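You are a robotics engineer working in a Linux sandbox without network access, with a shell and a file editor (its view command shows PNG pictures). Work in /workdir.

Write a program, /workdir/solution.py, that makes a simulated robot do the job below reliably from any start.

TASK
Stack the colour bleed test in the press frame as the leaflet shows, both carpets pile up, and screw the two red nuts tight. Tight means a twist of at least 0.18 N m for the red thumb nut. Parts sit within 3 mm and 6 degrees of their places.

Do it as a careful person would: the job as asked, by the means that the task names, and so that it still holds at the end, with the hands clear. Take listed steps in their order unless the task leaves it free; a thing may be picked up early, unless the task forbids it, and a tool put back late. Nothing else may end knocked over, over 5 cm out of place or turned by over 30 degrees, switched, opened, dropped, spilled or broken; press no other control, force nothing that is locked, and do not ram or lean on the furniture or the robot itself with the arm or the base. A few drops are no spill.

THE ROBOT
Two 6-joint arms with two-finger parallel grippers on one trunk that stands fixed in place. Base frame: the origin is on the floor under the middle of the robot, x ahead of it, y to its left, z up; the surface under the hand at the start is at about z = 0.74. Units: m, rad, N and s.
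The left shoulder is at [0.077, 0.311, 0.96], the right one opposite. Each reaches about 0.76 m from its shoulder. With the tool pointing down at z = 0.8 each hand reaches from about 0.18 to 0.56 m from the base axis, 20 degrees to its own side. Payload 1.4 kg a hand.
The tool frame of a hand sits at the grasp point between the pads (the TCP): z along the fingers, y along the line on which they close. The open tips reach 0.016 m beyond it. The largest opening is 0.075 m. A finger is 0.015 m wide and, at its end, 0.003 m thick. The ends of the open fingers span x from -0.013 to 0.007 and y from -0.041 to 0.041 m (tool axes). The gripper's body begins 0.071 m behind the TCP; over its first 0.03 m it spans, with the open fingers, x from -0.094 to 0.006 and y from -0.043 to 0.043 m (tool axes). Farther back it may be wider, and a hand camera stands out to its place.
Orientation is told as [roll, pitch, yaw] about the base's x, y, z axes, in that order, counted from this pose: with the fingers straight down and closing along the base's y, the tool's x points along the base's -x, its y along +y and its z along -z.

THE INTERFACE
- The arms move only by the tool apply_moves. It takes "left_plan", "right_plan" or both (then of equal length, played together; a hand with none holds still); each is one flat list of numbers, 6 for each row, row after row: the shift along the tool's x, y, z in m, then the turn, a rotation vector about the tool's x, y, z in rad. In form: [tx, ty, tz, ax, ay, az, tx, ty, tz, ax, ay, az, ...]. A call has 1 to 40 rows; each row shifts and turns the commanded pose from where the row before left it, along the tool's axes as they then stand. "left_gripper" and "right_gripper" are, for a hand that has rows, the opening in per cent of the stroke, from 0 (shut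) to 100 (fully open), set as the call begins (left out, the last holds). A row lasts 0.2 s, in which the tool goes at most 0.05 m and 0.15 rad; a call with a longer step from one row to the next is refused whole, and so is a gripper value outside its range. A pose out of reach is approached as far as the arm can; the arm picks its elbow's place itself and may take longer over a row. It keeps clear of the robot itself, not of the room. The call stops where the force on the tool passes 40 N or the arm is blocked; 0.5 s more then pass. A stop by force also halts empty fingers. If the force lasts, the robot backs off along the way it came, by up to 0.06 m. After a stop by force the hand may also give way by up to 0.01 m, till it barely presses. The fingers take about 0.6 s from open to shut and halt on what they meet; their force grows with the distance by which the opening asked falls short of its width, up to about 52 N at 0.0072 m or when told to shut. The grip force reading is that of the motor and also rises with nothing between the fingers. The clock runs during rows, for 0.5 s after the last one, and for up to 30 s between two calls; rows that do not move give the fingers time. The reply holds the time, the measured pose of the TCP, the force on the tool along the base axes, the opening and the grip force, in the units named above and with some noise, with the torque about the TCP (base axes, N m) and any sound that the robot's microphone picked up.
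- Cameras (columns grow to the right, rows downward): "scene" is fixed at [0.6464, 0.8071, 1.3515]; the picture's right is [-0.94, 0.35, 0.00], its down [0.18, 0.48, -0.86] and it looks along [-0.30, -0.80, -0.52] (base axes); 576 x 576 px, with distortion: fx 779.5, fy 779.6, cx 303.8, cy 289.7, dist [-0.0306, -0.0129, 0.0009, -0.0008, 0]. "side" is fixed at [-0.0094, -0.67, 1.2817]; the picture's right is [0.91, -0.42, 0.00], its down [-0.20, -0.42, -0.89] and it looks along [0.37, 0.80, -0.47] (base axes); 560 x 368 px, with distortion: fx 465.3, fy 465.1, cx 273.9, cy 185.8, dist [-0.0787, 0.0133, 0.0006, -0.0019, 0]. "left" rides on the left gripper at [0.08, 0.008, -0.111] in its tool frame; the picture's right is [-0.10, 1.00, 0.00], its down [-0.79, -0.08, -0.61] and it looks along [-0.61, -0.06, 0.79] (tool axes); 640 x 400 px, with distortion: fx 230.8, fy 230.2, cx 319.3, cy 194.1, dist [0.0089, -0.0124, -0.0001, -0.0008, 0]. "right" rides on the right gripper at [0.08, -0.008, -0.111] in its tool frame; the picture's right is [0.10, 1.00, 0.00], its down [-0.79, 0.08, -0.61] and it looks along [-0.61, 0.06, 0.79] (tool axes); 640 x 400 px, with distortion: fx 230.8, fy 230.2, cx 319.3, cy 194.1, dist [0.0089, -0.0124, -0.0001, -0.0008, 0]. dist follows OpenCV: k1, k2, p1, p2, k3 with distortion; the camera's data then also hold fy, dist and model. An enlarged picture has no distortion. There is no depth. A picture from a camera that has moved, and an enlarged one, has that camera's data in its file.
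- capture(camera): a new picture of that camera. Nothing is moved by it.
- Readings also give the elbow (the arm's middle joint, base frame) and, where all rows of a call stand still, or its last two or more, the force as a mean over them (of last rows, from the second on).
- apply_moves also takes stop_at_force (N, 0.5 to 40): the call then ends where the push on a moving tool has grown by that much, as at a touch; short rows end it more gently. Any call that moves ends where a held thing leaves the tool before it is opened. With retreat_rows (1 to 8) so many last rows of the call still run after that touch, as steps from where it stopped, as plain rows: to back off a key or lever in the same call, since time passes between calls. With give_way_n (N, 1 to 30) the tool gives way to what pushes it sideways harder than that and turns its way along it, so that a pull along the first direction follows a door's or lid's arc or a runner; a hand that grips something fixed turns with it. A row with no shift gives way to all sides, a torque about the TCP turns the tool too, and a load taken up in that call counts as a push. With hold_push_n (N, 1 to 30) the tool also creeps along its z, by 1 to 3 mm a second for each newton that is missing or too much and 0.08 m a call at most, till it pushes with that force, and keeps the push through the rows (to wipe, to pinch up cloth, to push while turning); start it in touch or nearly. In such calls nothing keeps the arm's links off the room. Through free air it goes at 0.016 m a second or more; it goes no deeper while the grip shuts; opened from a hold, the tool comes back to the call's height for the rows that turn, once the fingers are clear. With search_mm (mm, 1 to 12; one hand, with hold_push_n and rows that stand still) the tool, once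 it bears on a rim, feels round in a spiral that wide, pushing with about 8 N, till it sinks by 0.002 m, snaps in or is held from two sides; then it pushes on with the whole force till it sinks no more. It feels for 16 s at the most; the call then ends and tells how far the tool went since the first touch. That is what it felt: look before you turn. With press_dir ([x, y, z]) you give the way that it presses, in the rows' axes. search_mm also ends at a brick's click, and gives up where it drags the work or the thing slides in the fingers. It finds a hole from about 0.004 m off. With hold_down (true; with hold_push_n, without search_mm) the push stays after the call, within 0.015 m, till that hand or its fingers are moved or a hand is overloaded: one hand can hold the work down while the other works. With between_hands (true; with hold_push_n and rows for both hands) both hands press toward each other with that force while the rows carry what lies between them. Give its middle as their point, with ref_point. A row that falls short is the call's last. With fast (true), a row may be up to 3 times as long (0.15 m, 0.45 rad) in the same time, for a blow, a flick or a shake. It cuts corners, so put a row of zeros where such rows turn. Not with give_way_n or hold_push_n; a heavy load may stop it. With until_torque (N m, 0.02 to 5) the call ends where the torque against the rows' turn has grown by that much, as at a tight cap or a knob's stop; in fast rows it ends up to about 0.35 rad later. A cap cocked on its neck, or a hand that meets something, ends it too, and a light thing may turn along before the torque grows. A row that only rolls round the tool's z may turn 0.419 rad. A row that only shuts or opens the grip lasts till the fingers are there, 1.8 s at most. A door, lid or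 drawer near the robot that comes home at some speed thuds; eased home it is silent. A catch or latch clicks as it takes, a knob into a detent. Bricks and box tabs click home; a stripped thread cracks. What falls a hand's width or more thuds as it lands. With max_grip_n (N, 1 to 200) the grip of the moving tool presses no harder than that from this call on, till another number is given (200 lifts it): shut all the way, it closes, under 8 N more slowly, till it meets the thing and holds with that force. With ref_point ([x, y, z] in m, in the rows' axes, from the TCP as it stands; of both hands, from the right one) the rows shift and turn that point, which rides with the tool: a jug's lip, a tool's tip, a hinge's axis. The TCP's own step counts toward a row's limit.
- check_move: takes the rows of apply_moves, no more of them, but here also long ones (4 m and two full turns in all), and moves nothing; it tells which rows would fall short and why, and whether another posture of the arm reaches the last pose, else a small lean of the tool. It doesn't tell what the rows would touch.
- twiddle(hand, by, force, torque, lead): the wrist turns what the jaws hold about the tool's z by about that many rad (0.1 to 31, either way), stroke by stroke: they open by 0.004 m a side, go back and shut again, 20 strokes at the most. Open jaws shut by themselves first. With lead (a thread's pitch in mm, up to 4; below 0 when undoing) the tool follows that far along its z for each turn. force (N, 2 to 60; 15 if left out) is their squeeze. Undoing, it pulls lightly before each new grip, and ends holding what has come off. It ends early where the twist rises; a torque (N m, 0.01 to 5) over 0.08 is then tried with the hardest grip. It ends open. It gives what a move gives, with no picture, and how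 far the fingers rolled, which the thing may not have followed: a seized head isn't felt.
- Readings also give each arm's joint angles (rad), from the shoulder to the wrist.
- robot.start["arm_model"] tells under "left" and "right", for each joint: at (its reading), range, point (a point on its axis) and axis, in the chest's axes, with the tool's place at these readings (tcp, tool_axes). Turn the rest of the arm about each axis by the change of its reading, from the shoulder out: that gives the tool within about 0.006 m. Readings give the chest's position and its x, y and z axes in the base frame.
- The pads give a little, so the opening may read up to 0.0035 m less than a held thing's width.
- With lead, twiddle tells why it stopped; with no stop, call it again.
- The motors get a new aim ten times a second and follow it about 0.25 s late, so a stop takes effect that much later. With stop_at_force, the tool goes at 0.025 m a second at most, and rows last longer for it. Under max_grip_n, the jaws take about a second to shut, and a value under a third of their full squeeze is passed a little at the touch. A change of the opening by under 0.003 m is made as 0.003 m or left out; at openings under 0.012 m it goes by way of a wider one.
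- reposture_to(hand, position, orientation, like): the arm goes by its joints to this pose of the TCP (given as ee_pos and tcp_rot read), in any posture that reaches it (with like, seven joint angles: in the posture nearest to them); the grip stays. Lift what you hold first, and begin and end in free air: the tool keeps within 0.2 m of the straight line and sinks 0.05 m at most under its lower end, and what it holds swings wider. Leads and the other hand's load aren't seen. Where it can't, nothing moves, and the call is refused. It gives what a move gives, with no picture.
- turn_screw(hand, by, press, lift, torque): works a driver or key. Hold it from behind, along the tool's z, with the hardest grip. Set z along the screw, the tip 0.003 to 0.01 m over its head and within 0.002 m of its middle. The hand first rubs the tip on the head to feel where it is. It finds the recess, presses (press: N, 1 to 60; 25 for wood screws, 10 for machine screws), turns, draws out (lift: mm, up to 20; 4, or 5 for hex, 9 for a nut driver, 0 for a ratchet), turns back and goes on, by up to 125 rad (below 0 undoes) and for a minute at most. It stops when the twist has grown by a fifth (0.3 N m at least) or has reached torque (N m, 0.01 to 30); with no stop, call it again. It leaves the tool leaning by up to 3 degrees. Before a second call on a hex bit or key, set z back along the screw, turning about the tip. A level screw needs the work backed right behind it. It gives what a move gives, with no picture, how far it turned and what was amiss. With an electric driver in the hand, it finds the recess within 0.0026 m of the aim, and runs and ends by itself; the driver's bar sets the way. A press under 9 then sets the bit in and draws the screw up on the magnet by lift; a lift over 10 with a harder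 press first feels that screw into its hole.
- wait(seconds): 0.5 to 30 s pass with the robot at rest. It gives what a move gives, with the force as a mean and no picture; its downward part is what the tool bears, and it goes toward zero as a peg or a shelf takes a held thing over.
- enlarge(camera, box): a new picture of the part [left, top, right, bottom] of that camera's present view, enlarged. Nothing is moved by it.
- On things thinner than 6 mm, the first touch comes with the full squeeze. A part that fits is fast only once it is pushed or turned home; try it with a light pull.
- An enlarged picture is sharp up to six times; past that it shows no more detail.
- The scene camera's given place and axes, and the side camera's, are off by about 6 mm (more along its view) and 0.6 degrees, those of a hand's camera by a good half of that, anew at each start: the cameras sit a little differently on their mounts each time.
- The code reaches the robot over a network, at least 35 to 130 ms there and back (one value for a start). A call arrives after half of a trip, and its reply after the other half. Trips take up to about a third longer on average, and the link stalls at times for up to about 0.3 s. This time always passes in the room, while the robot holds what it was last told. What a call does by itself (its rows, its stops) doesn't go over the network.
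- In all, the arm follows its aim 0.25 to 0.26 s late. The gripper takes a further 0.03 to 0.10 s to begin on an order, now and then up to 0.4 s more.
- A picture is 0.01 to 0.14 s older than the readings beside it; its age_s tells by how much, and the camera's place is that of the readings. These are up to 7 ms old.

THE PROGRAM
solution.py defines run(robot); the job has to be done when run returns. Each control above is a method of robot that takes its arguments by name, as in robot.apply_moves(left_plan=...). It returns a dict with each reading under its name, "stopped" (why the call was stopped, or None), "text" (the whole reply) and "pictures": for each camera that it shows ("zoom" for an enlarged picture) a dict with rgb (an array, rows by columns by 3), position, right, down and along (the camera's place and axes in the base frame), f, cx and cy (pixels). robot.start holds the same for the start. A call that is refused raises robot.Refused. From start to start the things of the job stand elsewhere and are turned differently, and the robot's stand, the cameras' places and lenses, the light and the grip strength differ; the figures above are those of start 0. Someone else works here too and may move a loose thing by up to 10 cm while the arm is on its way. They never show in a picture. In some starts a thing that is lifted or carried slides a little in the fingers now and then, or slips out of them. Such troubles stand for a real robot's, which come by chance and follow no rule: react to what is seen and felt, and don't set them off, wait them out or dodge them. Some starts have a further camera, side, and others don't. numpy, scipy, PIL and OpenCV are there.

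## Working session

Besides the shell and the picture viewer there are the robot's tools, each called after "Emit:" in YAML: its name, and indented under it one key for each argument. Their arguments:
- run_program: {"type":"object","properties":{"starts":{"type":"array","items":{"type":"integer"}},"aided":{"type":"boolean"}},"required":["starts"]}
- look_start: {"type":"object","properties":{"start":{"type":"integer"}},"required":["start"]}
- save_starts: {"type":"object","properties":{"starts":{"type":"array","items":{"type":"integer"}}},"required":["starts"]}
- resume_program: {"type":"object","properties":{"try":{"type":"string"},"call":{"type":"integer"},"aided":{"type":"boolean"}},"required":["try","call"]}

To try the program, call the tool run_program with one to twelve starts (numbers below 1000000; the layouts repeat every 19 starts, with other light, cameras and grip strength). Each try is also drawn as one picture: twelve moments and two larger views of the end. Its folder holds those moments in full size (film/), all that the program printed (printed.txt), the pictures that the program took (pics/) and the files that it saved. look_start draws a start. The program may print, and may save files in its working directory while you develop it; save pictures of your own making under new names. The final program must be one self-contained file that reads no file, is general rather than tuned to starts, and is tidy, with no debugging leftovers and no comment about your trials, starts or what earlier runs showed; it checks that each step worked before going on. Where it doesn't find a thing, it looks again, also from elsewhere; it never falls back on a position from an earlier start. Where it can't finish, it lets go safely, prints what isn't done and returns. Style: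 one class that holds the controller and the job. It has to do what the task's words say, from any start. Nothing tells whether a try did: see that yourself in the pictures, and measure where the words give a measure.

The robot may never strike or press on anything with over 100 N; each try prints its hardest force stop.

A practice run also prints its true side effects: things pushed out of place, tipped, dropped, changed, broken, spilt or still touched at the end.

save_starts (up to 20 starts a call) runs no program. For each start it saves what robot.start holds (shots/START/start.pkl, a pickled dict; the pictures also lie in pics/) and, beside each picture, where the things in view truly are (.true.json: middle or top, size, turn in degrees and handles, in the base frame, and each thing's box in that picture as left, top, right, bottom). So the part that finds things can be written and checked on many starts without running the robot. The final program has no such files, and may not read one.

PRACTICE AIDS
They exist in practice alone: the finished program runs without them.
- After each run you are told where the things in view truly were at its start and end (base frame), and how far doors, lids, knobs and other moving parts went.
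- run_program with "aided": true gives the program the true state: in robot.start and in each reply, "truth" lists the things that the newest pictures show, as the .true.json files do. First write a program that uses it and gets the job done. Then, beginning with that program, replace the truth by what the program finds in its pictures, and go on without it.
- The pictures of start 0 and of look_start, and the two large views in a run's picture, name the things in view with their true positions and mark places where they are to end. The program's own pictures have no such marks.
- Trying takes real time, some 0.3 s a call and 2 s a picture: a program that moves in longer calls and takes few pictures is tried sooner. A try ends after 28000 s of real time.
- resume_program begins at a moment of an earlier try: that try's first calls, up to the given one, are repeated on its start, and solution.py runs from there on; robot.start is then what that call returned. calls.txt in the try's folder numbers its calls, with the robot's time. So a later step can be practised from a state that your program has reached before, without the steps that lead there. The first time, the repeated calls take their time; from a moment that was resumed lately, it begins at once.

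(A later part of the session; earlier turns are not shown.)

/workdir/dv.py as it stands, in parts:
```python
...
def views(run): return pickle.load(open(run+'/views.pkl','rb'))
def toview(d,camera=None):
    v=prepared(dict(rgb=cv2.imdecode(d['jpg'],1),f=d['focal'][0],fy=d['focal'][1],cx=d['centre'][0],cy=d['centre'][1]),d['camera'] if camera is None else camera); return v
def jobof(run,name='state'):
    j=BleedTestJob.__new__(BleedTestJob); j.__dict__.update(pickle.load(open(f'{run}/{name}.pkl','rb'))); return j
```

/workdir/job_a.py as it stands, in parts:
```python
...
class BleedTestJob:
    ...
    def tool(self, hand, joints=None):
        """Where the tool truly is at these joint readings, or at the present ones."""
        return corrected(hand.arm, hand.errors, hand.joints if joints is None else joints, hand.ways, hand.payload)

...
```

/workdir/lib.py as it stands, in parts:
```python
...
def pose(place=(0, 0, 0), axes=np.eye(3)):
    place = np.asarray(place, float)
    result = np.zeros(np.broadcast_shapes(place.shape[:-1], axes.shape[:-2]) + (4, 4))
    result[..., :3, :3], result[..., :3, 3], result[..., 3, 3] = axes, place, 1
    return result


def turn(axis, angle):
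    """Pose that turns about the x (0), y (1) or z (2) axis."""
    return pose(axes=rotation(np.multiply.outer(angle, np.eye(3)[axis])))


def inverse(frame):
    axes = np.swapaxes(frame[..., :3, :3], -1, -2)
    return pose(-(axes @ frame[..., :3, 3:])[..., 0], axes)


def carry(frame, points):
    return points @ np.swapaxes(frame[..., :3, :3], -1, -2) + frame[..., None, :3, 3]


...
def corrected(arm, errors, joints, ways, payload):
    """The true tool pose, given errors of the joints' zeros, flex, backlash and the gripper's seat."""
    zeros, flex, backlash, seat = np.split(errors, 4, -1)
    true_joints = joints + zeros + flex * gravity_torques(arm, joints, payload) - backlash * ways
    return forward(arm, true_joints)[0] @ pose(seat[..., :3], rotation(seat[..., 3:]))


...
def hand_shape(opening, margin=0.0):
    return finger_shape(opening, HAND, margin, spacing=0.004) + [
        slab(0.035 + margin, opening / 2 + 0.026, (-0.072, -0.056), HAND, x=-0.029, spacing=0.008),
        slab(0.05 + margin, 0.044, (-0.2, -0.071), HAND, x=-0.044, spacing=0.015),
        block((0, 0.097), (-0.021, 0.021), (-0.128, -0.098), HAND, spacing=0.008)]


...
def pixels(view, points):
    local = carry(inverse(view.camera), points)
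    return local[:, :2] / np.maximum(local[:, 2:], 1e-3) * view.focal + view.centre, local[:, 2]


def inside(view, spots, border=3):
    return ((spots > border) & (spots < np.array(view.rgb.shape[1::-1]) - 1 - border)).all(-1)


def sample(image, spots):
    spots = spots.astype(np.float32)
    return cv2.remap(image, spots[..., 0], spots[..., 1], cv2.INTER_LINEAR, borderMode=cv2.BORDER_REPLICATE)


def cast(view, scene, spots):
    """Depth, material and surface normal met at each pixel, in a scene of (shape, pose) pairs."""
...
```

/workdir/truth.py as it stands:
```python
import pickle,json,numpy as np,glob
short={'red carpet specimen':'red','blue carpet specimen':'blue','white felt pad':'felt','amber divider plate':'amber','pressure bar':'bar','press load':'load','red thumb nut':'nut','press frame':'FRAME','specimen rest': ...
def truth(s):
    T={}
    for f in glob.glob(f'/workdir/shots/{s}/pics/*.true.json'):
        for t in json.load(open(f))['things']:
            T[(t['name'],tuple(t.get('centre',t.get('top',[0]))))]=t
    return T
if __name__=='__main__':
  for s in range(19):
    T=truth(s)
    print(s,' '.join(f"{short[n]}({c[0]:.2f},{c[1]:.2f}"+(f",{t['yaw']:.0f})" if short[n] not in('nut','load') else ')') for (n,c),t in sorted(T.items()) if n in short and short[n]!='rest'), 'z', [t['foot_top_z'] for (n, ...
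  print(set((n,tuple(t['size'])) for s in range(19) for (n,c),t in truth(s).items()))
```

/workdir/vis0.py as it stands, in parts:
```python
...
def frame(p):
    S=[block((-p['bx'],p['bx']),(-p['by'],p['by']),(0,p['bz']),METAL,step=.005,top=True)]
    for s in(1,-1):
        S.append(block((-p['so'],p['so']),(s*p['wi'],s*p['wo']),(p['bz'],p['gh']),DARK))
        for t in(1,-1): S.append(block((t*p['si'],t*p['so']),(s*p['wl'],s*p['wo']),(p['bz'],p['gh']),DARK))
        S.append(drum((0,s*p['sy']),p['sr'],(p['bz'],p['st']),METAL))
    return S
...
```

Emit:
run_program:
  starts: [0,1,2,3,4,5,6,7,8,9,12,15]
  aided: true

```text
start 0: the program ran to its end; ended at 86 s after 60 calls; force stops 0; side effects: none; picture: runs/010_start0/film.png
truly, at the start (base frame, m): red carpet specimen middle [0.31, 0.208, 0.757], turned -81.0 degrees; white felt pad middle [0.385, 0.217, 0.755], turned -80.0 degrees; amber divider plate middle [0.418, -0.179, 0.755], turned -95.0 degrees; blue carpet specimen middle [0.343, -0.175, 0.757], turned -91.0 degrees; white felt pad middle [0.459, 0.227, 0.755], turned -85.0 degrees; pressure bar middle [0.217, 0.152, 0.754], turned -86.0 degrees; press load middle [0.219, -0.186, 0.771], turned -147.0 degrees; red thumb nut middle [0.473, 0.011, 0.75], turned 32.0 degrees; red thumb nut middle [0.258, -0.101, 0.75], turned 90.0 degrees; specimen rest middle [0.38, -0.177, 0.746], turned -93.0 degrees; blue tube plug middle [0.226, 0.453, 0.747], turned 1.0 degrees; blue tube plug middle [0.306, 0.453, 0.747], turned 1.0 degrees; press frame middle [0.385, 0.025, 0.783], turned -90.0 degrees; green tube plug middle [0.266, 0.633, 0.747], turned 1.0 degrees; green tube plug middle [0.186, 0.633, 0.747], turned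 1.0 degrees; yellow tube plug middle [0.346, 0.633, 0.747], turned 1.0 degrees
truly, at the end (base frame, m): red carpet specimen middle [0.31, 0.208, 0.757], turned -81.0 degrees; white felt pad middle [0.385, 0.217, 0.755], turned -80.0 degrees; amber divider plate middle [0.418, -0.179, 0.755], turned -95.0 degrees; blue carpet specimen middle [0.343, -0.175, 0.757], turned -91.0 degrees; white felt pad middle [0.459, 0.227, 0.755], turned -85.0 degrees; pressure bar middle [0.217, 0.152, 0.754], turned -86.0 degrees; press load middle [0.219, -0.186, 0.771], turned -147.0 degrees; red thumb nut middle [0.473, 0.011, 0.75], turned 32.0 degrees; red thumb nut middle [0.258, -0.101, 0.75], turned 90.0 degrees; blue tube plug middle [0.226, 0.453, 0.747], turned 1.0 degrees; blue tube plug middle [0.306, 0.453, 0.747], turned 1.0 degrees; specimen rest middle [0.385, 0.217, 0.746], turned -83.0 degrees; green tube plug middle [0.266, 0.633, 0.747], turned 1.0 degrees; specimen rest middle [0.38, -0.177, 0.746], turned -93.0 degrees; red carpet strip middle [0.075, -0.712, 0.788], turned -180.0 degrees; orange seal ring middle [0.22, -0.765, 0.748], turned -180.0 degrees

start 1: the program ran to its end; ended at 76 s after 56 calls; force stops 0; side effects: none; picture: runs/010_start1/film.png
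truly, at the start (base frame, m): red carpet specimen middle [0.426, 0.209, 0.757], turned -83.0 degrees; white felt pad middle [0.501, 0.216, 0.755], turned -82.0 degrees; amber divider plate middle [0.578, -0.184, 0.755], turned -89.0 degrees; blue carpet specimen middle [0.503, -0.188, 0.757], turned -85.0 degrees; white felt pad middle [0.576, 0.223, 0.755], turned -87.0 degrees; pressure bar middle [0.31, 0.036, 0.754], turned -77.0 degrees; press load middle [0.557, -0.33, 0.771], turned -49.0 degrees; red thumb nut middle [0.333, -0.285, 0.75], turned -125.0 degrees; red thumb nut middle [0.38, -0.185, 0.75], turned -163.0 degrees; blue tube plug middle [0.326, 0.403, 0.747], turned 1.0 degrees; blue tube plug middle [0.406, 0.403, 0.747], turned 1.0 degrees; green tube plug middle [0.286, 0.583, 0.747], turned 1.0 degrees; green tube plug middle [0.366, 0.583, 0.747], turned 1.0 degrees; specimen rest middle [0.54, -0.186, 0.746], turned -87.0 degrees; yellow tube plug middle [0.446, 0.583, 0.747], turned 1.0 degrees; press frame middle [0.485, -0.025, 0.783], turned -90.0 degrees
truly, at the end (base frame, m): red carpet specimen middle [0.426, 0.209, 0.757], turned -83.0 degrees; white felt pad middle [0.501, 0.216, 0.755], turned -82.0 degrees; amber divider plate middle [0.578, -0.184, 0.755], turned -89.0 degrees; blue carpet specimen middle [0.503, -0.188, 0.757], turned -85.0 degrees; white felt pad middle [0.576, 0.223, 0.755], turned -87.0 degrees; pressure bar middle [0.31, 0.036, 0.754], turned -77.0 degrees; press load middle [0.557, -0.33, 0.771], turned -49.0 degrees; red thumb nut middle [0.333, -0.285, 0.75], turned -125.0 degrees; red thumb nut middle [0.38, -0.185, 0.75], turned -163.0 degrees; blue tube plug middle [0.326, 0.403, 0.747],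 turned 1.0 degrees; blue tube plug middle [0.406, 0.403, 0.747], turned 1.0 degrees; green tube plug middle [0.286, 0.583, 0.747], turned 1.0 degrees; green tube plug middle [0.366, 0.583, 0.747], turned 1.0 degrees; yellow tube plug middle [0.446, 0.583, 0.747], turned 1.0 degrees; specimen rest middle [0.501, 0.216, 0.746], turned -85.0 degrees; red carpet strip middle [0.175, -0.762, 0.788], turned -180.0 degrees

start 2: the program ran to its end; ended at 77 s after 56 calls; force stops 0; side effects: none; picture: runs/010_start2/film.png
truly, at the start (base frame, m): red carpet specimen middle [0.46, 0.141, 0.757], turned -93.0 degrees; white felt pad middle [0.534, 0.134, 0.755], turned -92.0 degrees; amber divider plate middle [0.556, -0.298, 0.755], turned -70.0 degrees; blue carpet specimen middle [0.487, -0.326, 0.757], turned -66.0 degrees; white felt pad middle [0.609, 0.128, 0.755], turned -97.0 degrees; pressure bar middle [0.331, -0.094, 0.754], turned -65.0 degrees; press load middle [0.587, -0.043, 0.771], turned 83.0 degrees; red thumb nut middle [0.364, -0.301, 0.75], turned 0.0 degrees; red thumb nut middle [0.402, -0.225, 0.75], turned 11.0 degrees; press frame middle [0.485, -0.075, 0.783], turned -90.0 degrees; specimen rest middle [0.521, -0.312, 0.746], turned -68.0 degrees; specimen rest middle [0.534, 0.134, 0.746], turned -95.0 degrees; blue tube plug middle [0.326, 0.353, 0.747], turned 1.0 degrees; blue tube plug middle [0.406, 0.353, 0.747], turned 1.0 degrees
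truly, at the end (base frame, m): red carpet specimen middle [0.46, 0.141, 0.757], turned -93.0 degrees; white felt pad middle [0.534, 0.134, 0.755], turned -92.0 degrees; amber divider plate middle [0.556, -0.298, 0.755], turned -70.0 degrees; blue carpet specimen middle [0.487, -0.326, 0.757], turned -66.0 degrees; white felt pad middle [0.609, 0.128, 0.755], turned -97.0 degrees; pressure bar middle [0.331, -0.094, 0.754], turned -65.0 degrees; press load middle [0.587, -0.043, 0.771], turned 83.0 degrees; red thumb nut middle [0.364, -0.301, 0.75], turned 0.0 degrees; red thumb nut middle [0.402, -0.225, 0.75], turned 11.0 degrees; blue tube plug middle [0.326, 0.353, 0.747], turned 1.0 degrees; blue tube plug middle [0.406, 0.353, 0.747], turned 1.0 degrees; specimen rest middle [0.521, -0.312, 0.746], turned -68.0 degrees

start 3: the program ran to its end; ended at 79 s after 58 calls; force stops 0; side effects: none; picture: runs/010_start3/film.png
truly, at the start (base frame, m): red carpet specimen middle [0.34, 0.174, 0.757], turned -99.0 degrees; white felt pad middle [0.413, 0.159, 0.755], turned -98.0 degrees; amber divider plate middle [0.489, -0.254, 0.755], turned -81.0 degrees; blue carpet specimen middle [0.416, -0.269, 0.757], turned -77.0 degrees; white felt pad middle [0.487, 0.144, 0.755], turned -103.0 degrees; pressure bar middle [0.529, -0.067, 0.754], turned 95.0 degrees; press load middle [0.247, -0.112, 0.771], turned -123.0 degrees; red thumb nut middle [0.342, -0.028, 0.75], turned -81.0 degrees; red thumb nut middle [0.354, -0.081, 0.75], turned -140.0 degrees; specimen rest middle [0.413, 0.159, 0.746], turned -101.0 degrees; press frame middle [0.435, -0.075, 0.783], turned -90.0 degrees; specimen rest middle [0.453, -0.262, 0.746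], turned -79.0 degrees; blue tube plug middle [0.356, 0.353, 0.747], turned 1.0 degrees; blue tube plug middle [0.276, 0.353, 0.747], turned 1.0 degrees; leaflet middle [0.686, -0.093, 0.873], turned -92.0 degrees
truly, at the end (base frame, m): red carpet specimen middle [0.34, 0.174, 0.757], turned -99.0 degrees; white felt pad middle [0.413, 0.159, 0.755], turned -98.0 degrees; amber divider plate middle [0.489, -0.254, 0.755], turned -81.0 degrees; blue carpet specimen middle [0.416, -0.269, 0.757], turned -77.0 degrees; white felt pad middle [0.487, 0.144, 0.755], turned -103.0 degrees; pressure bar middle [0.529, -0.067, 0.754], turned 95.0 degrees; press load middle [0.247, -0.112, 0.771], turned -123.0 degrees; red thumb nut middle [0.342, -0.028, 0.75], turned -81.0 degrees; red thumb nut middle [0.354, -0.081, 0.75], turned -140.0 degrees; blue tube plug middle [0.276, 0.353, 0.747], turned 1.0 degrees; blue tube plug middle [0.356, 0.353, 0.747], turned 1.0 degrees; green tube plug middle [0.236, 0.533, 0.747], turned 1.0 degrees; green tube plug middle [0.316, 0.533, 0.747], turned 1.0 degrees; yellow tube plug middle [0.396, 0.533, 0.747], turned 1.0 degrees; specimen rest middle [0.453, -0.262, 0.746], turned -79.0 degrees; specimen rest middle [0.413, 0.159, 0.746], turned -101.0 degrees

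start 4: the program ran to its end; ended at 84 s after 60 calls; force stops 0; side effects: none; picture: runs/010_start4/film.png
truly, at the start (base frame, m): red carpet specimen middle [0.304, 0.267, 0.757], turned -110.0 degrees; white felt pad middle [0.373, 0.239, 0.755], turned -109.0 degrees; amber divider plate middle [0.443, -0.211, 0.755], turned -79.0 degrees; blue carpet specimen middle [0.369, -0.227, 0.757], turned -75.0 degrees; white felt pad middle [0.443, 0.212, 0.755], turned -114.0 degrees; pressure bar middle [0.212, 0.079, 0.754], turned -82.0 degrees; press load middle [0.271, -0.159, 0.771], turned -114.0 degrees; red thumb nut middle [0.3, -0.051, 0.75], turned 67.0 degrees; red thumb nut middle [0.467, -0.018, 0.75], turned -129.0 degrees; specimen rest middle [0.373, 0.239, 0.746], turned -112.0 degrees; specimen rest middle [0.406, -0.219, 0.746], turned -77.0 degrees; press frame middle [0.385, 0.025, 0.783], turned -90.0 degrees; blue tube plug middle [0.306, 0.453, 0.747], turned 1.0 degrees; blue tube plug middle [0.226, 0.453, 0.747], turned 1.0 degrees; leaflet middle [0.626, 0.006, 0.873], turned -94.0 degrees
truly, at the end (base frame, m): red carpet specimen middle [0.304, 0.267, 0.757], turned -110.0 degrees; white felt pad middle [0.373, 0.239, 0.755], turned -109.0 degrees; amber divider plate middle [0.443, -0.211, 0.755], turned -79.0 degrees; blue carpet specimen middle [0.369, -0.227, 0.757], turned -75.0 degrees; white felt pad middle [0.443, 0.212, 0.755], turned -114.0 degrees; pressure bar middle [0.212, 0.079, 0.754], turned -82.0 degrees; press load middle [0.271, -0.159, 0.771], turned -114.0 degrees; red thumb nut middle [0.3, -0.051, 0.75], turned 67.0 degrees; red thumb nut middle [0.467, -0.018, 0.75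], turned -129.0 degrees; blue tube plug middle [0.226, 0.453, 0.747], turned 1.0 degrees; blue tube plug middle [0.306, 0.453, 0.747], turned 1.0 degrees; specimen rest middle [0.373, 0.239, 0.746], turned -112.0 degrees; green tube plug middle [0.266, 0.633, 0.747], turned 1.0 degrees; specimen rest middle [0.406, -0.219, 0.746], turned -77.0 degrees; green tube plug middle [0.186, 0.633, 0.747], turned 1.0 degrees; yellow tube plug middle [0.346, 0.633, 0.747], turned 1.0 degrees

start 5: the program ran to its end; ended at 83 s after 58 calls; force stops 0; side effects: none; picture: runs/010_start5/film.png
truly, at the start (base frame, m): red carpet specimen middle [0.236, 0.162, 0.757], turned -96.0 degrees; white felt pad middle [0.31, 0.152, 0.755], turned -95.0 degrees; amber divider plate middle [0.481, -0.234, 0.755], turned -85.0 degrees; blue carpet specimen middle [0.406, -0.243, 0.757], turned -81.0 degrees; white felt pad middle [0.384, 0.141, 0.755], turned -100.0 degrees; pressure bar middle [0.236, -0.072, 0.754], turned -127.0 degrees; press load middle [0.3, -0.294, 0.771], turned 138.0 degrees; red thumb nut middle [0.482, 0.014, 0.75], turned -19.0 degrees; red thumb nut middle [0.319, -0.216, 0.75], turned 109.0 degrees; specimen rest middle [0.31, 0.152, 0.746], turned -98.0 degrees; specimen rest middle [0.443, -0.239, 0.746], turned -83.0 degrees; press frame middle [0.385, -0.025, 0.783], turned -90.0 degrees; leaflet middle [0.635, -0.043, 0.873], turned -89.0 degrees; blue tube plug middle [0.306, 0.403, 0.747], turned 1.0 degrees; blue tube plug middle [0.226, 0.403, 0.747], turned 1.0 degrees
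truly, at the end (base frame, m): red carpet specimen middle [0.236, 0.162, 0.757], turned -96.0 degrees; white felt pad middle [0.31, 0.152, 0.755], turned -95.0 degrees; amber divider plate middle [0.481, -0.234, 0.755], turned -85.0 degrees; blue carpet specimen middle [0.406, -0.243, 0.757], turned -81.0 degrees; white felt pad middle [0.384, 0.141, 0.755], turned -100.0 degrees; pressure bar middle [0.236, -0.072, 0.754], turned -127.0 degrees; press load middle [0.3, -0.294, 0.771], turned 138.0 degrees; red thumb nut middle [0.482, 0.014, 0.75], turned -19.0 degrees; red thumb nut middle [0.319, -0.216, 0.75], turned 109.0 degrees; blue tube plug middle [0.226, 0.403, 0.747], turned 1.0 degrees; specimen rest middle [0.31, 0.152, 0.746], turned -98.0 degrees; specimen rest middle [0.443, -0.239, 0.746], turned -83.0 degrees; red carpet strip middle [0.075, -0.762, 0.788], turned -180.0 degrees

start 6: the program ran to its end; ended at 82 s after 58 calls; force stops 0; side effects: none; picture: runs/010_start6/film.png
truly, at the start (base frame, m): red carpet specimen middle [0.256, 0.266, 0.757], turned -73.0 degrees; white felt pad middle [0.328, 0.285, 0.755], turned -72.0 degrees; amber divider plate middle [0.427, -0.094, 0.755], turned -69.0 degrees; blue carpet specimen middle [0.358, -0.124, 0.757], turned -65.0 degrees; white felt pad middle [0.401, 0.304, 0.755], turned -77.0 degrees; pressure bar middle [0.226, 0.044, 0.754], turned -109.0 degrees; press load middle [0.491, 0.022, 0.771], turned 71.0 degrees; red thumb nut middle [0.498, 0.108, 0.75], turned 29.0 degrees; red thumb nut middle [0.257, -0.109, 0.75], turned -38.0 degrees; specimen rest middle [0.328, 0.285, 0.746], turned -75.0 degrees; press frame middle [0.385, 0.075, 0.783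], turned -90.0 degrees; blue tube plug middle [0.306, 0.503, 0.747], turned 1.0 degrees; blue tube plug middle [0.226, 0.503, 0.747], turned 1.0 degrees; red carpet strip middle [0.075, -0.662, 0.788], turned -180.0 degrees; orange seal ring middle [0.22, -0.715, 0.748], turned -180.0 degrees; specimen rest middle [0.393, -0.109, 0.746], turned -67.0 degrees
truly, at the end (base frame, m): red carpet specimen middle [0.256, 0.266, 0.757], turned -73.0 degrees; white felt pad middle [0.328, 0.285, 0.755], turned -72.0 degrees; amber divider plate middle [0.427, -0.094, 0.755], turned -69.0 degrees; blue carpet specimen middle [0.358, -0.124, 0.757], turned -65.0 degrees; white felt pad middle [0.401, 0.304, 0.755], turned -77.0 degrees; pressure bar middle [0.226, 0.044, 0.754], turned -109.0 degrees; press load middle [0.491, 0.022, 0.771], turned 71.0 degrees; red thumb nut middle [0.498, 0.108, 0.75], turned 29.0 degrees; red thumb nut middle [0.257, -0.109, 0.75], turned -38.0 degrees; blue tube plug middle [0.226, 0.503, 0.747], turned 1.0 degrees; blue tube plug middle [0.306, 0.503, 0.747], turned 1.0 degrees; specimen rest middle [0.328, 0.285, 0.746], turned -75.0 degrees; green tube plug middle [0.266, 0.683, 0.747], turned 1.0 degrees; red carpet strip middle [0.075, -0.662, 0.788], turned -180.0 degrees; green tube plug middle [0.186, 0.683, 0.747], turned 1.0 degrees; yellow tube plug middle [0.346, 0.683, 0.747], turned 1.0 degrees

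start 7: the program ran to its end; ended at 78 s after 56 calls; force stops 0; side effects: none; picture: runs/010_start7/film.png
truly, at the start (base frame, m): red carpet specimen middle [0.413, 0.223, 0.757], turned -78.0 degrees; white felt pad middle [0.487, 0.236, 0.755], turned -77.0 degrees; amber divider plate middle [0.594, -0.172, 0.755], turned -58.0 degrees; blue carpet specimen middle [0.532, -0.215, 0.757], turned -54.0 degrees; white felt pad middle [0.561, 0.249, 0.755], turned -82.0 degrees; pressure bar middle [0.315, 0.053, 0.754], turned -68.0 degrees; press load middle [0.314, -0.168, 0.771], turned 146.0 degrees; red thumb nut middle [0.418, -0.111, 0.75], turned 9.0 degrees; red thumb nut middle [0.4, -0.225, 0.75], turned 8.0 degrees; press frame middle [0.485, 0.025, 0.783], turned -90.0 degrees; specimen rest middle [0.487, 0.236, 0.746], turned -80.0 degrees; specimen rest middle [0.563, -0.193, 0.746], turned -56.0 degrees; blue tube plug middle [0.326, 0.453, 0.747], turned 1.0 degrees; blue tube plug middle [0.406, 0.453, 0.747], turned 1.0 degrees
truly, at the end (base frame, m): red carpet specimen middle [0.413, 0.223, 0.757], turned -78.0 degrees; white felt pad middle [0.487, 0.236, 0.755], turned -77.0 degrees; amber divider plate middle [0.594, -0.172, 0.755], turned -58.0 degrees; blue carpet specimen middle [0.532, -0.215, 0.757], turned -54.0 degrees; white felt pad middle [0.561, 0.249, 0.755], turned -82.0 degrees; pressure bar middle [0.315, 0.053, 0.754], turned -68.0 degrees; press load middle [0.314, -0.168, 0.771], turned 146.0 degrees; red thumb nut middle [0.418, -0.111, 0.75], turned 9.0 degrees; red thumb nut middle [0.4, -0.225, 0.75], turned 8.0 degrees; blue tube plug middle [0.326, 0.453, 0.747], turned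 1.0 degrees; blue tube plug middle [0.406, 0.453, 0.747], turned 1.0 degrees; specimen rest middle [0.487, 0.236, 0.746], turned -80.0 degrees; red carpet strip middle [0.175, -0.712, 0.788], turned -180.0 degrees; cream carpet strip middle [0.085, -0.712, 0.788], turned -180.0 degrees; red carpet strip middle [0.175, -0.758, 0.788], turned 180.0 degrees; specimen rest middle [0.563, -0.193, 0.746], turned -56.0 degrees

start 8: the program ran to its end; ended at 75 s after 56 calls; force stops 0; side effects: none; picture: runs/010_start8/film.png
truly, at the start (base frame, m): red carpet specimen middle [0.401, 0.226, 0.757], turned -100.0 degrees; white felt pad middle [0.475, 0.211, 0.755], turned -99.0 degrees; amber divider plate middle [0.416, -0.197, 0.755], turned -117.0 degrees; blue carpet specimen middle [0.348, -0.166, 0.757], turned -113.0 degrees; white felt pad middle [0.548, 0.195, 0.755], turned -104.0 degrees; pressure bar middle [0.313, 0.096, 0.754], turned 97.0 degrees; press load middle [0.583, 0.082, 0.771], turned -107.0 degrees; red thumb nut middle [0.514, -0.11, 0.75], turned -126.0 degrees; red thumb nut middle [0.608, -0.056, 0.75], turned 27.0 degrees; specimen rest middle [0.475, 0.211, 0.746], turned -102.0 degrees; press frame middle [0.485, 0.025, 0.783], turned -90.0 degrees; blue tube plug middle [0.326, 0.453, 0.747], turned 1.0 degrees; blue tube plug middle [0.406, 0.453, 0.747], turned 1.0 degrees; red carpet strip middle [0.175, -0.712, 0.788], turned -180.0 degrees; specimen rest middle [0.382, -0.182, 0.746], turned -115.0 degrees; cream carpet strip middle [0.085, -0.712, 0.788], turned -180.0 degrees
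truly, at the end (base frame, m): red carpet specimen middle [0.401, 0.226, 0.757], turned -100.0 degrees; white felt pad middle [0.475, 0.211, 0.755], turned -99.0 degrees; amber divider plate middle [0.416, -0.197, 0.755], turned -117.0 degrees; blue carpet specimen middle [0.348, -0.166, 0.757], turned -113.0 degrees; white felt pad middle [0.548, 0.195, 0.755], turned -104.0 degrees; pressure bar middle [0.313, 0.096, 0.754], turned 97.0 degrees; press load middle [0.583, 0.082, 0.771], turned -107.0 degrees; red thumb nut middle [0.514, -0.11, 0.75], turned -126.0 degrees; red thumb nut middle [0.608, -0.056, 0.75], turned 27.0 degrees; blue tube plug middle [0.326, 0.453, 0.747], turned 1.0 degrees; blue tube plug middle [0.406, 0.453, 0.747], turned 1.0 degrees; specimen rest middle [0.382, -0.182, 0.746], turned -115.0 degrees; red carpet strip middle [0.175, -0.712, 0.788], turned -180.0 degrees; specimen rest middle [0.475, 0.211, 0.746], turned -102.0 degrees; cream carpet strip middle [0.085, -0.712, 0.788], turned -180.0 degrees; red carpet strip middle [0.175, -0.758, 0.788], turned 180.0 degrees

start 9: the program ran to its end; ended at 81 s after 58 calls; force stops 0; side effects: none; picture: runs/010_start9/film.png
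truly, at the start (base frame, m): red carpet specimen middle [0.281, 0.269, 0.757], turned -61.0 degrees; white felt pad middle [0.348, 0.303, 0.755], turned -60.0 degrees; amber divider plate middle [0.436, -0.116, 0.755], turned -83.0 degrees; blue carpet specimen middle [0.362, -0.127, 0.757], turned -79.0 degrees; white felt pad middle [0.415, 0.336, 0.755], turned -65.0 degrees; pressure bar middle [0.251, 0.061, 0.754], turned 100.0 degrees; press load middle [0.279, -0.106, 0.771], turned 62.0 degrees; red thumb nut middle [0.281, -0.184, 0.75], turned -21.0 degrees; red thumb nut middle [0.495, -0.028, 0.75], turned -92.0 degrees; specimen rest middle [0.348, 0.303, 0.746], turned -63.0 degrees; specimen rest middle [0.399, -0.121, 0.746], turned -81.0 degrees; press frame middle [0.385, 0.075, 0.783], turned -90.0 degrees; blue tube plug middle [0.306, 0.503, 0.747], turned 1.0 degrees; blue tube plug middle [0.226, 0.503, 0.747], turned 1.0 degrees; leaflet middle [0.697, 0.025, 0.873], turned -93.0 degrees
truly, at the end (base frame, m): red carpet specimen middle [0.281, 0.269, 0.757], turned -61.0 degrees; white felt pad middle [0.348, 0.303, 0.755], turned -60.0 degrees; amber divider plate middle [0.436, -0.116, 0.755], turned -83.0 degrees; blue carpet specimen middle [0.362, -0.127, 0.757], turned -79.0 degrees; white felt pad middle [0.415, 0.336, 0.755], turned -65.0 degrees; pressure bar middle [0.251, 0.061, 0.754], turned 100.0 degrees; press load middle [0.279, -0.106, 0.771], turned 62.0 degrees; red thumb nut middle [0.281, -0.184, 0.75], turned -21.0 degrees; red thumb nut middle [0.495, -0.028, 0.75], turned -92.0 degrees; blue tube plug middle [0.226, 0.503, 0.747], turned 1.0 degrees; blue tube plug middle [0.306, 0.503, 0.747], turned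 1.0 degrees; specimen rest middle [0.348, 0.303, 0.746], turned -63.0 degrees; red carpet strip middle [0.075, -0.662, 0.788], turned -180.0 degrees; green tube plug middle [0.266, 0.683, 0.747], turned 1.0 degrees; green tube plug middle [0.186, 0.683, 0.747], turned 1.0 degrees; yellow tube plug middle [0.346, 0.683, 0.747], turned 1.0 degrees

start 12: the program ran to its end; ended at 84 s after 60 calls; force stops 0; side effects: none; picture: runs/010_start12/film.png
truly, at the start (base frame, m): red carpet specimen middle [0.233, 0.156, 0.757], turned -53.0 degrees; white felt pad middle [0.294, 0.199, 0.755], turned -52.0 degrees; amber divider plate middle [0.454, -0.215, 0.755], turned -82.0 degrees; blue carpet specimen middle [0.38, -0.229, 0.757], turned -78.0 degrees; white felt pad middle [0.356, 0.242, 0.755], turned -57.0 degrees; pressure bar middle [0.202, -0.009, 0.754], turned 74.0 degrees; press load middle [0.298, -0.171, 0.771], turned -167.0 degrees; red thumb nut middle [0.301, -0.092, 0.75], turned 73.0 degrees; red thumb nut middle [0.199, -0.273, 0.75], turned 115.0 degrees; specimen rest middle [0.417, -0.222, 0.746], turned -80.0 degrees; specimen rest middle [0.294, 0.199, 0.746], turned -55.0 degrees; press frame middle [0.385, -0.025, 0.783], turned -90.0 degrees; leaflet middle [0.605, -0.02, 0.873], turned -90.0 degrees; blue tube plug middle [0.306, 0.403, 0.747], turned 1.0 degrees; blue tube plug middle [0.226, 0.403, 0.747], turned 1.0 degrees
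truly, at the end (base frame, m): red carpet specimen middle [0.233, 0.156, 0.757], turned -53.0 degrees; white felt pad middle [0.294, 0.199, 0.755], turned -52.0 degrees; amber divider plate middle [0.454, -0.215, 0.755], turned -82.0 degrees; blue carpet specimen middle [0.38, -0.229, 0.757], turned -78.0 degrees; white felt pad middle [0.356, 0.242, 0.755], turned -57.0 degrees; pressure bar middle [0.202, -0.009, 0.754], turned 74.0 degrees; press load middle [0.298, -0.171, 0.771], turned -167.0 degrees; red thumb nut middle [0.301, -0.092, 0.75], turned 73.0 degrees; red thumb nut middle [0.199, -0.273, 0.75], turned 115.0 degrees; blue tube plug middle [0.226, 0.403, 0.747], turned 1.0 degrees; blue tube plug middle [0.306, 0.403, 0.747], turned 1.0 degrees; specimen rest middle [0.294, 0.199, 0.746], turned -55.0 degrees; yellow tube plug middle [0.346, 0.583, 0.747], turned 1.0 degrees; specimen rest middle [0.417, -0.222, 0.746], turned -80.0 degrees; red carpet strip middle [0.075, -0.762, 0.788], turned -180.0 degrees

start 15: the program ran to its end; ended at 74 s after 52 calls; force stops 0; side effects: none; picture: runs/010_start15/film.png
truly, at the start (base frame, m): red carpet specimen middle [0.429, 0.179, 0.757], turned -87.0 degrees; white felt pad middle [0.504, 0.179, 0.755], turned -86.0 degrees; amber divider plate middle [0.491, -0.239, 0.755], turned -98.0 degrees; blue carpet specimen middle [0.417, -0.231, 0.757], turned -94.0 degrees; white felt pad middle [0.579, 0.18, 0.755], turned -91.0 degrees; pressure bar middle [0.345, 0.091, 0.754], turned -83.0 degrees; press load middle [0.6, -0.32, 0.771], turned 111.0 degrees; red thumb nut middle [0.364, -0.051, 0.75], turned -73.0 degrees; red thumb nut middle [0.43, -0.01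, 0.75], turned -85.0 degrees; specimen rest middle [0.454, -0.235, 0.746], turned -96.0 degrees; specimen rest middle [0.504, 0.179, 0.746], turned -89.0 degrees; press frame middle [0.535, -0.025, 0.783], turned -90.0 degrees; blue tube plug middle [0.376, 0.403, 0.747], turned 1.0 degrees; blue tube plug middle [0.456, 0.403, 0.747], turned 1.0 degrees
truly, at the end (base frame, m): red carpet specimen middle [0.429, 0.179, 0.757], turned -87.0 degrees; white felt pad middle [0.504, 0.179, 0.755], turned -86.0 degrees; amber divider plate middle [0.491, -0.239, 0.755], turned -98.0 degrees; blue carpet specimen middle [0.417, -0.231, 0.757], turned -94.0 degrees; white felt pad middle [0.579, 0.18, 0.755], turned -91.0 degrees; pressure bar middle [0.345, 0.091, 0.754], turned -83.0 degrees; press load middle [0.6, -0.32, 0.771], turned 111.0 degrees; red thumb nut middle [0.364, -0.051, 0.75], turned -73.0 degrees; red thumb nut middle [0.43, -0.01, 0.75], turned -85.0 degrees; blue tube plug middle [0.376, 0.403, 0.747], turned 1.0 degrees; green tube plug middle [0.336, 0.583, 0.747], turned 1.0 degrees; blue tube plug middle [0.456, 0.403, 0.747], turned 1.0 degrees; green tube plug middle [0.416, 0.583, 0.747], turned 1.0 degrees; specimen rest middle [0.454, -0.235, 0.746], turned -96.0 degrees; yellow tube plug middle [0.496, 0.583, 0.747], turned 1.0 degrees; red carpet strip middle [0.225, -0.762, 0.788], turned -180.0 degrees
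```

```bash
cd /workdir && cat >> dv.py <<'E'
import truth as _truth
def true_things(s,frame):
    """truth of layout s in my frame: list of (kind,pose of foot)"""
    T=_truth.truth(s%19); Fc=[c for n,c in T if n=='press frame'][0]; M=frame@inverse(pose([Fc[0],Fc[1],.74])); out=[]
    for (n,c),t in T.items():
        k=_truth.short.get(n,n)
        if k in('red','blue','felt','amber','bar','load','nut','leaflet'): out.append((k,M@pose([c[0],c[1],t['foot_top_z'][0]])@turn(2,np.radians(t['yaw']+90))))
    return out
def recal(j,d):
    h=j.hands[d['hand']=='right']; tool=corrected(h.arm,h.errors,d['joints'],d['ways'],d['payload']); v=toview(d,tool@h.mount); v.hand=(hand_shape(d['opening'],.002),tool); return v
E
grep -h "skip\|!!\|Trace" runs/010*/out.txt | sort | uniq -c | cut -c1-200; grep -h "^frame" runs/010*/out.txt | awk '{print $4}' | sort | head -3
cat > t12.py <<'E'
from dv import *
np.set_printoptions(precision=2)
H=dict(red=.009,blue=.009,felt=.006,amber=.006,bar=.008,load=.04,nut=.02)
S={};Er=[]
for run in sorted(glob.glob('runs/010_*')):
    s=int(run.split('start')[1]); j=jobof(run); T=true_things(s,j.frame.pose); Er+=[h.errors for h in j.hands]
    for d in views(run):
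        if not d['full']: continue
        v=recal(j,d); lg=np.log(cv2.GaussianBlur(v.rgb.astype(np.float32),(0,0),1)+8)
        def col(P):
            u,z=pixels(v,P); ok=inside(v,u)&(cast(v,[v.hand]+j.furniture[1:],u)[1]==0)
            return sample(lg,u[ok][None])[0] if ok.sum()>len(P)*.3 else None
        g=np.mgrid[-.15:.1:.01,-.35:.35:.01].reshape(2,-1).T; tab=col(carry(j.frame.pose,np.c_[g,0*g[:,0]]))
        if tab is None: continue
        f=lambda c:np.c_[c.mean(1),c[:,0]-c[:,1],c[:,2]-c[:,1]]
        t=np.median(f(tab),0); S.setdefault('abs table',[]).append(t[None]); S.setdefault('table',[]).append((f(tab)-t)[np.abs(f(tab)-t)[:,2]<.08])
        g=np.mgrid[-1:1:.25,-1:1:.25].reshape(2,-1).T+.125
        for k,P in T+[('plate',j.frame.pose),('guide',j.frame.pose)]:
            if k=='leaflet': continue
            if k in('load','nut'): a=np.arange(20)*.314; p=np.c_[np.cos(a),np.sin(a),0*a]*(.019 if k=='load' else .0095)+[0,0,H[k]]
            elif k=='plate': p=np.c_[g*[.015,.02],g[:,0]*0+.014]
            elif k=='guide': p=np.array([(x,y,z) for x in(-.01,0,.01) for y in(-.053,.053) for z in(.03,.035,.04)])
            else: p=np.c_[g*[.016,.04],g[:,0]*0+H[k]]
            c=col(carry(P,p))
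            if c is not None: S.setdefault(k,[]).append(np.median(f(c)-t,0)[None])
for k,a in S.items():
    a=np.vstack(a); print(k.ljust(10),len(a),*[np.percentile(a[:,i],[0,3,50,97,100]) for i in range(3)])
np.set_printoptions(precision=1); print(np.mean(Er,0)*1e3,np.std(Er,0)*1e3,sep='\n')
E
python t12.py
```

```text
0.29
0.49
0.72
abs table  96 [4.68 4.74 4.98 5.17 5.23] [0.07 0.07 0.13 0.2  0.21] [-0.3  -0.29 -0.24 -0.21 -0.2 ]
table      71159 [-2.13 -0.7   0.02  0.17  0.31] [-0.13 -0.02  0.    0.04  1.49] [-0.08 -0.03 -0.01  0.06  0.08]
red        57 [-0.98 -0.93 -0.8  -0.62 -0.56] [0.43 0.47 0.55 0.66 0.67] [0.12 0.13 0.16 0.18 0.18]
felt       121 [0.1  0.17 0.3  0.39 0.48] [-0.12 -0.07 -0.06 -0.05 -0.03] [0.06 0.11 0.12 0.14 0.14]
amber      68 [-0.29 -0.2  -0.12 -0.02 -0.01] [0.08 0.11 0.17 0.18 0.18] [-0.95 -0.94 -0.86 -0.68 -0.52]
blue       64 [-0.93 -0.89 -0.7  -0.59 -0.56] [-0.22 -0.22 -0.17 -0.15 -0.15] [0.48 0.48 0.53 0.58 0.61]
bar        64 [-0.08 -0.07  0.15  0.49  0.53] [-0.18 -0.09 -0.07 -0.06 -0.05] [0.13 0.14 0.17 0.2  0.21]
nut        120 [-0.78 -0.61 -0.4  -0.    0.18] [0.02 0.08 0.72 0.95 0.98] [-0.02 -0.    0.03  0.12  0.13]
plate      76 [-0.18 -0.17  0.02  0.26  0.35] [-0.08 -0.08 -0.07 -0.06 -0.06] [0.13 0.13 0.16 0.18 0.18]
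guide      85 [-1.74 -1.71 -1.47 -0.85 -0.25] [-0.07 -0.06 -0.04 -0.01  0.01] [0.06 0.11 0.14 0.18 0.19]
load       49 [-0.98 -0.95 -0.8  -0.54 -0.52] [-0.13 -0.11 -0.06 -0.02 -0.01] [0.06 0.08 0.18 0.2  0.21]
[ 1.9 -6.7 16.7 16.8 12.7 10.3  0.   0.8 -2.4  2.4 23.5 -0.1  2.4 -0.4 -0.1 -0.2  0.8  0.7 -0.2 -0.1  0.  -0.1  3.2  0.3]
[24.4 12.5 15.6 44.1 24.2 32.1  0.   1.1  3.4 23.7 12.   0.7  0.7  0.9  1.1  1.2  0.8  0.5  0.4  0.6  0.4  5.3  4.2  1.5]
```

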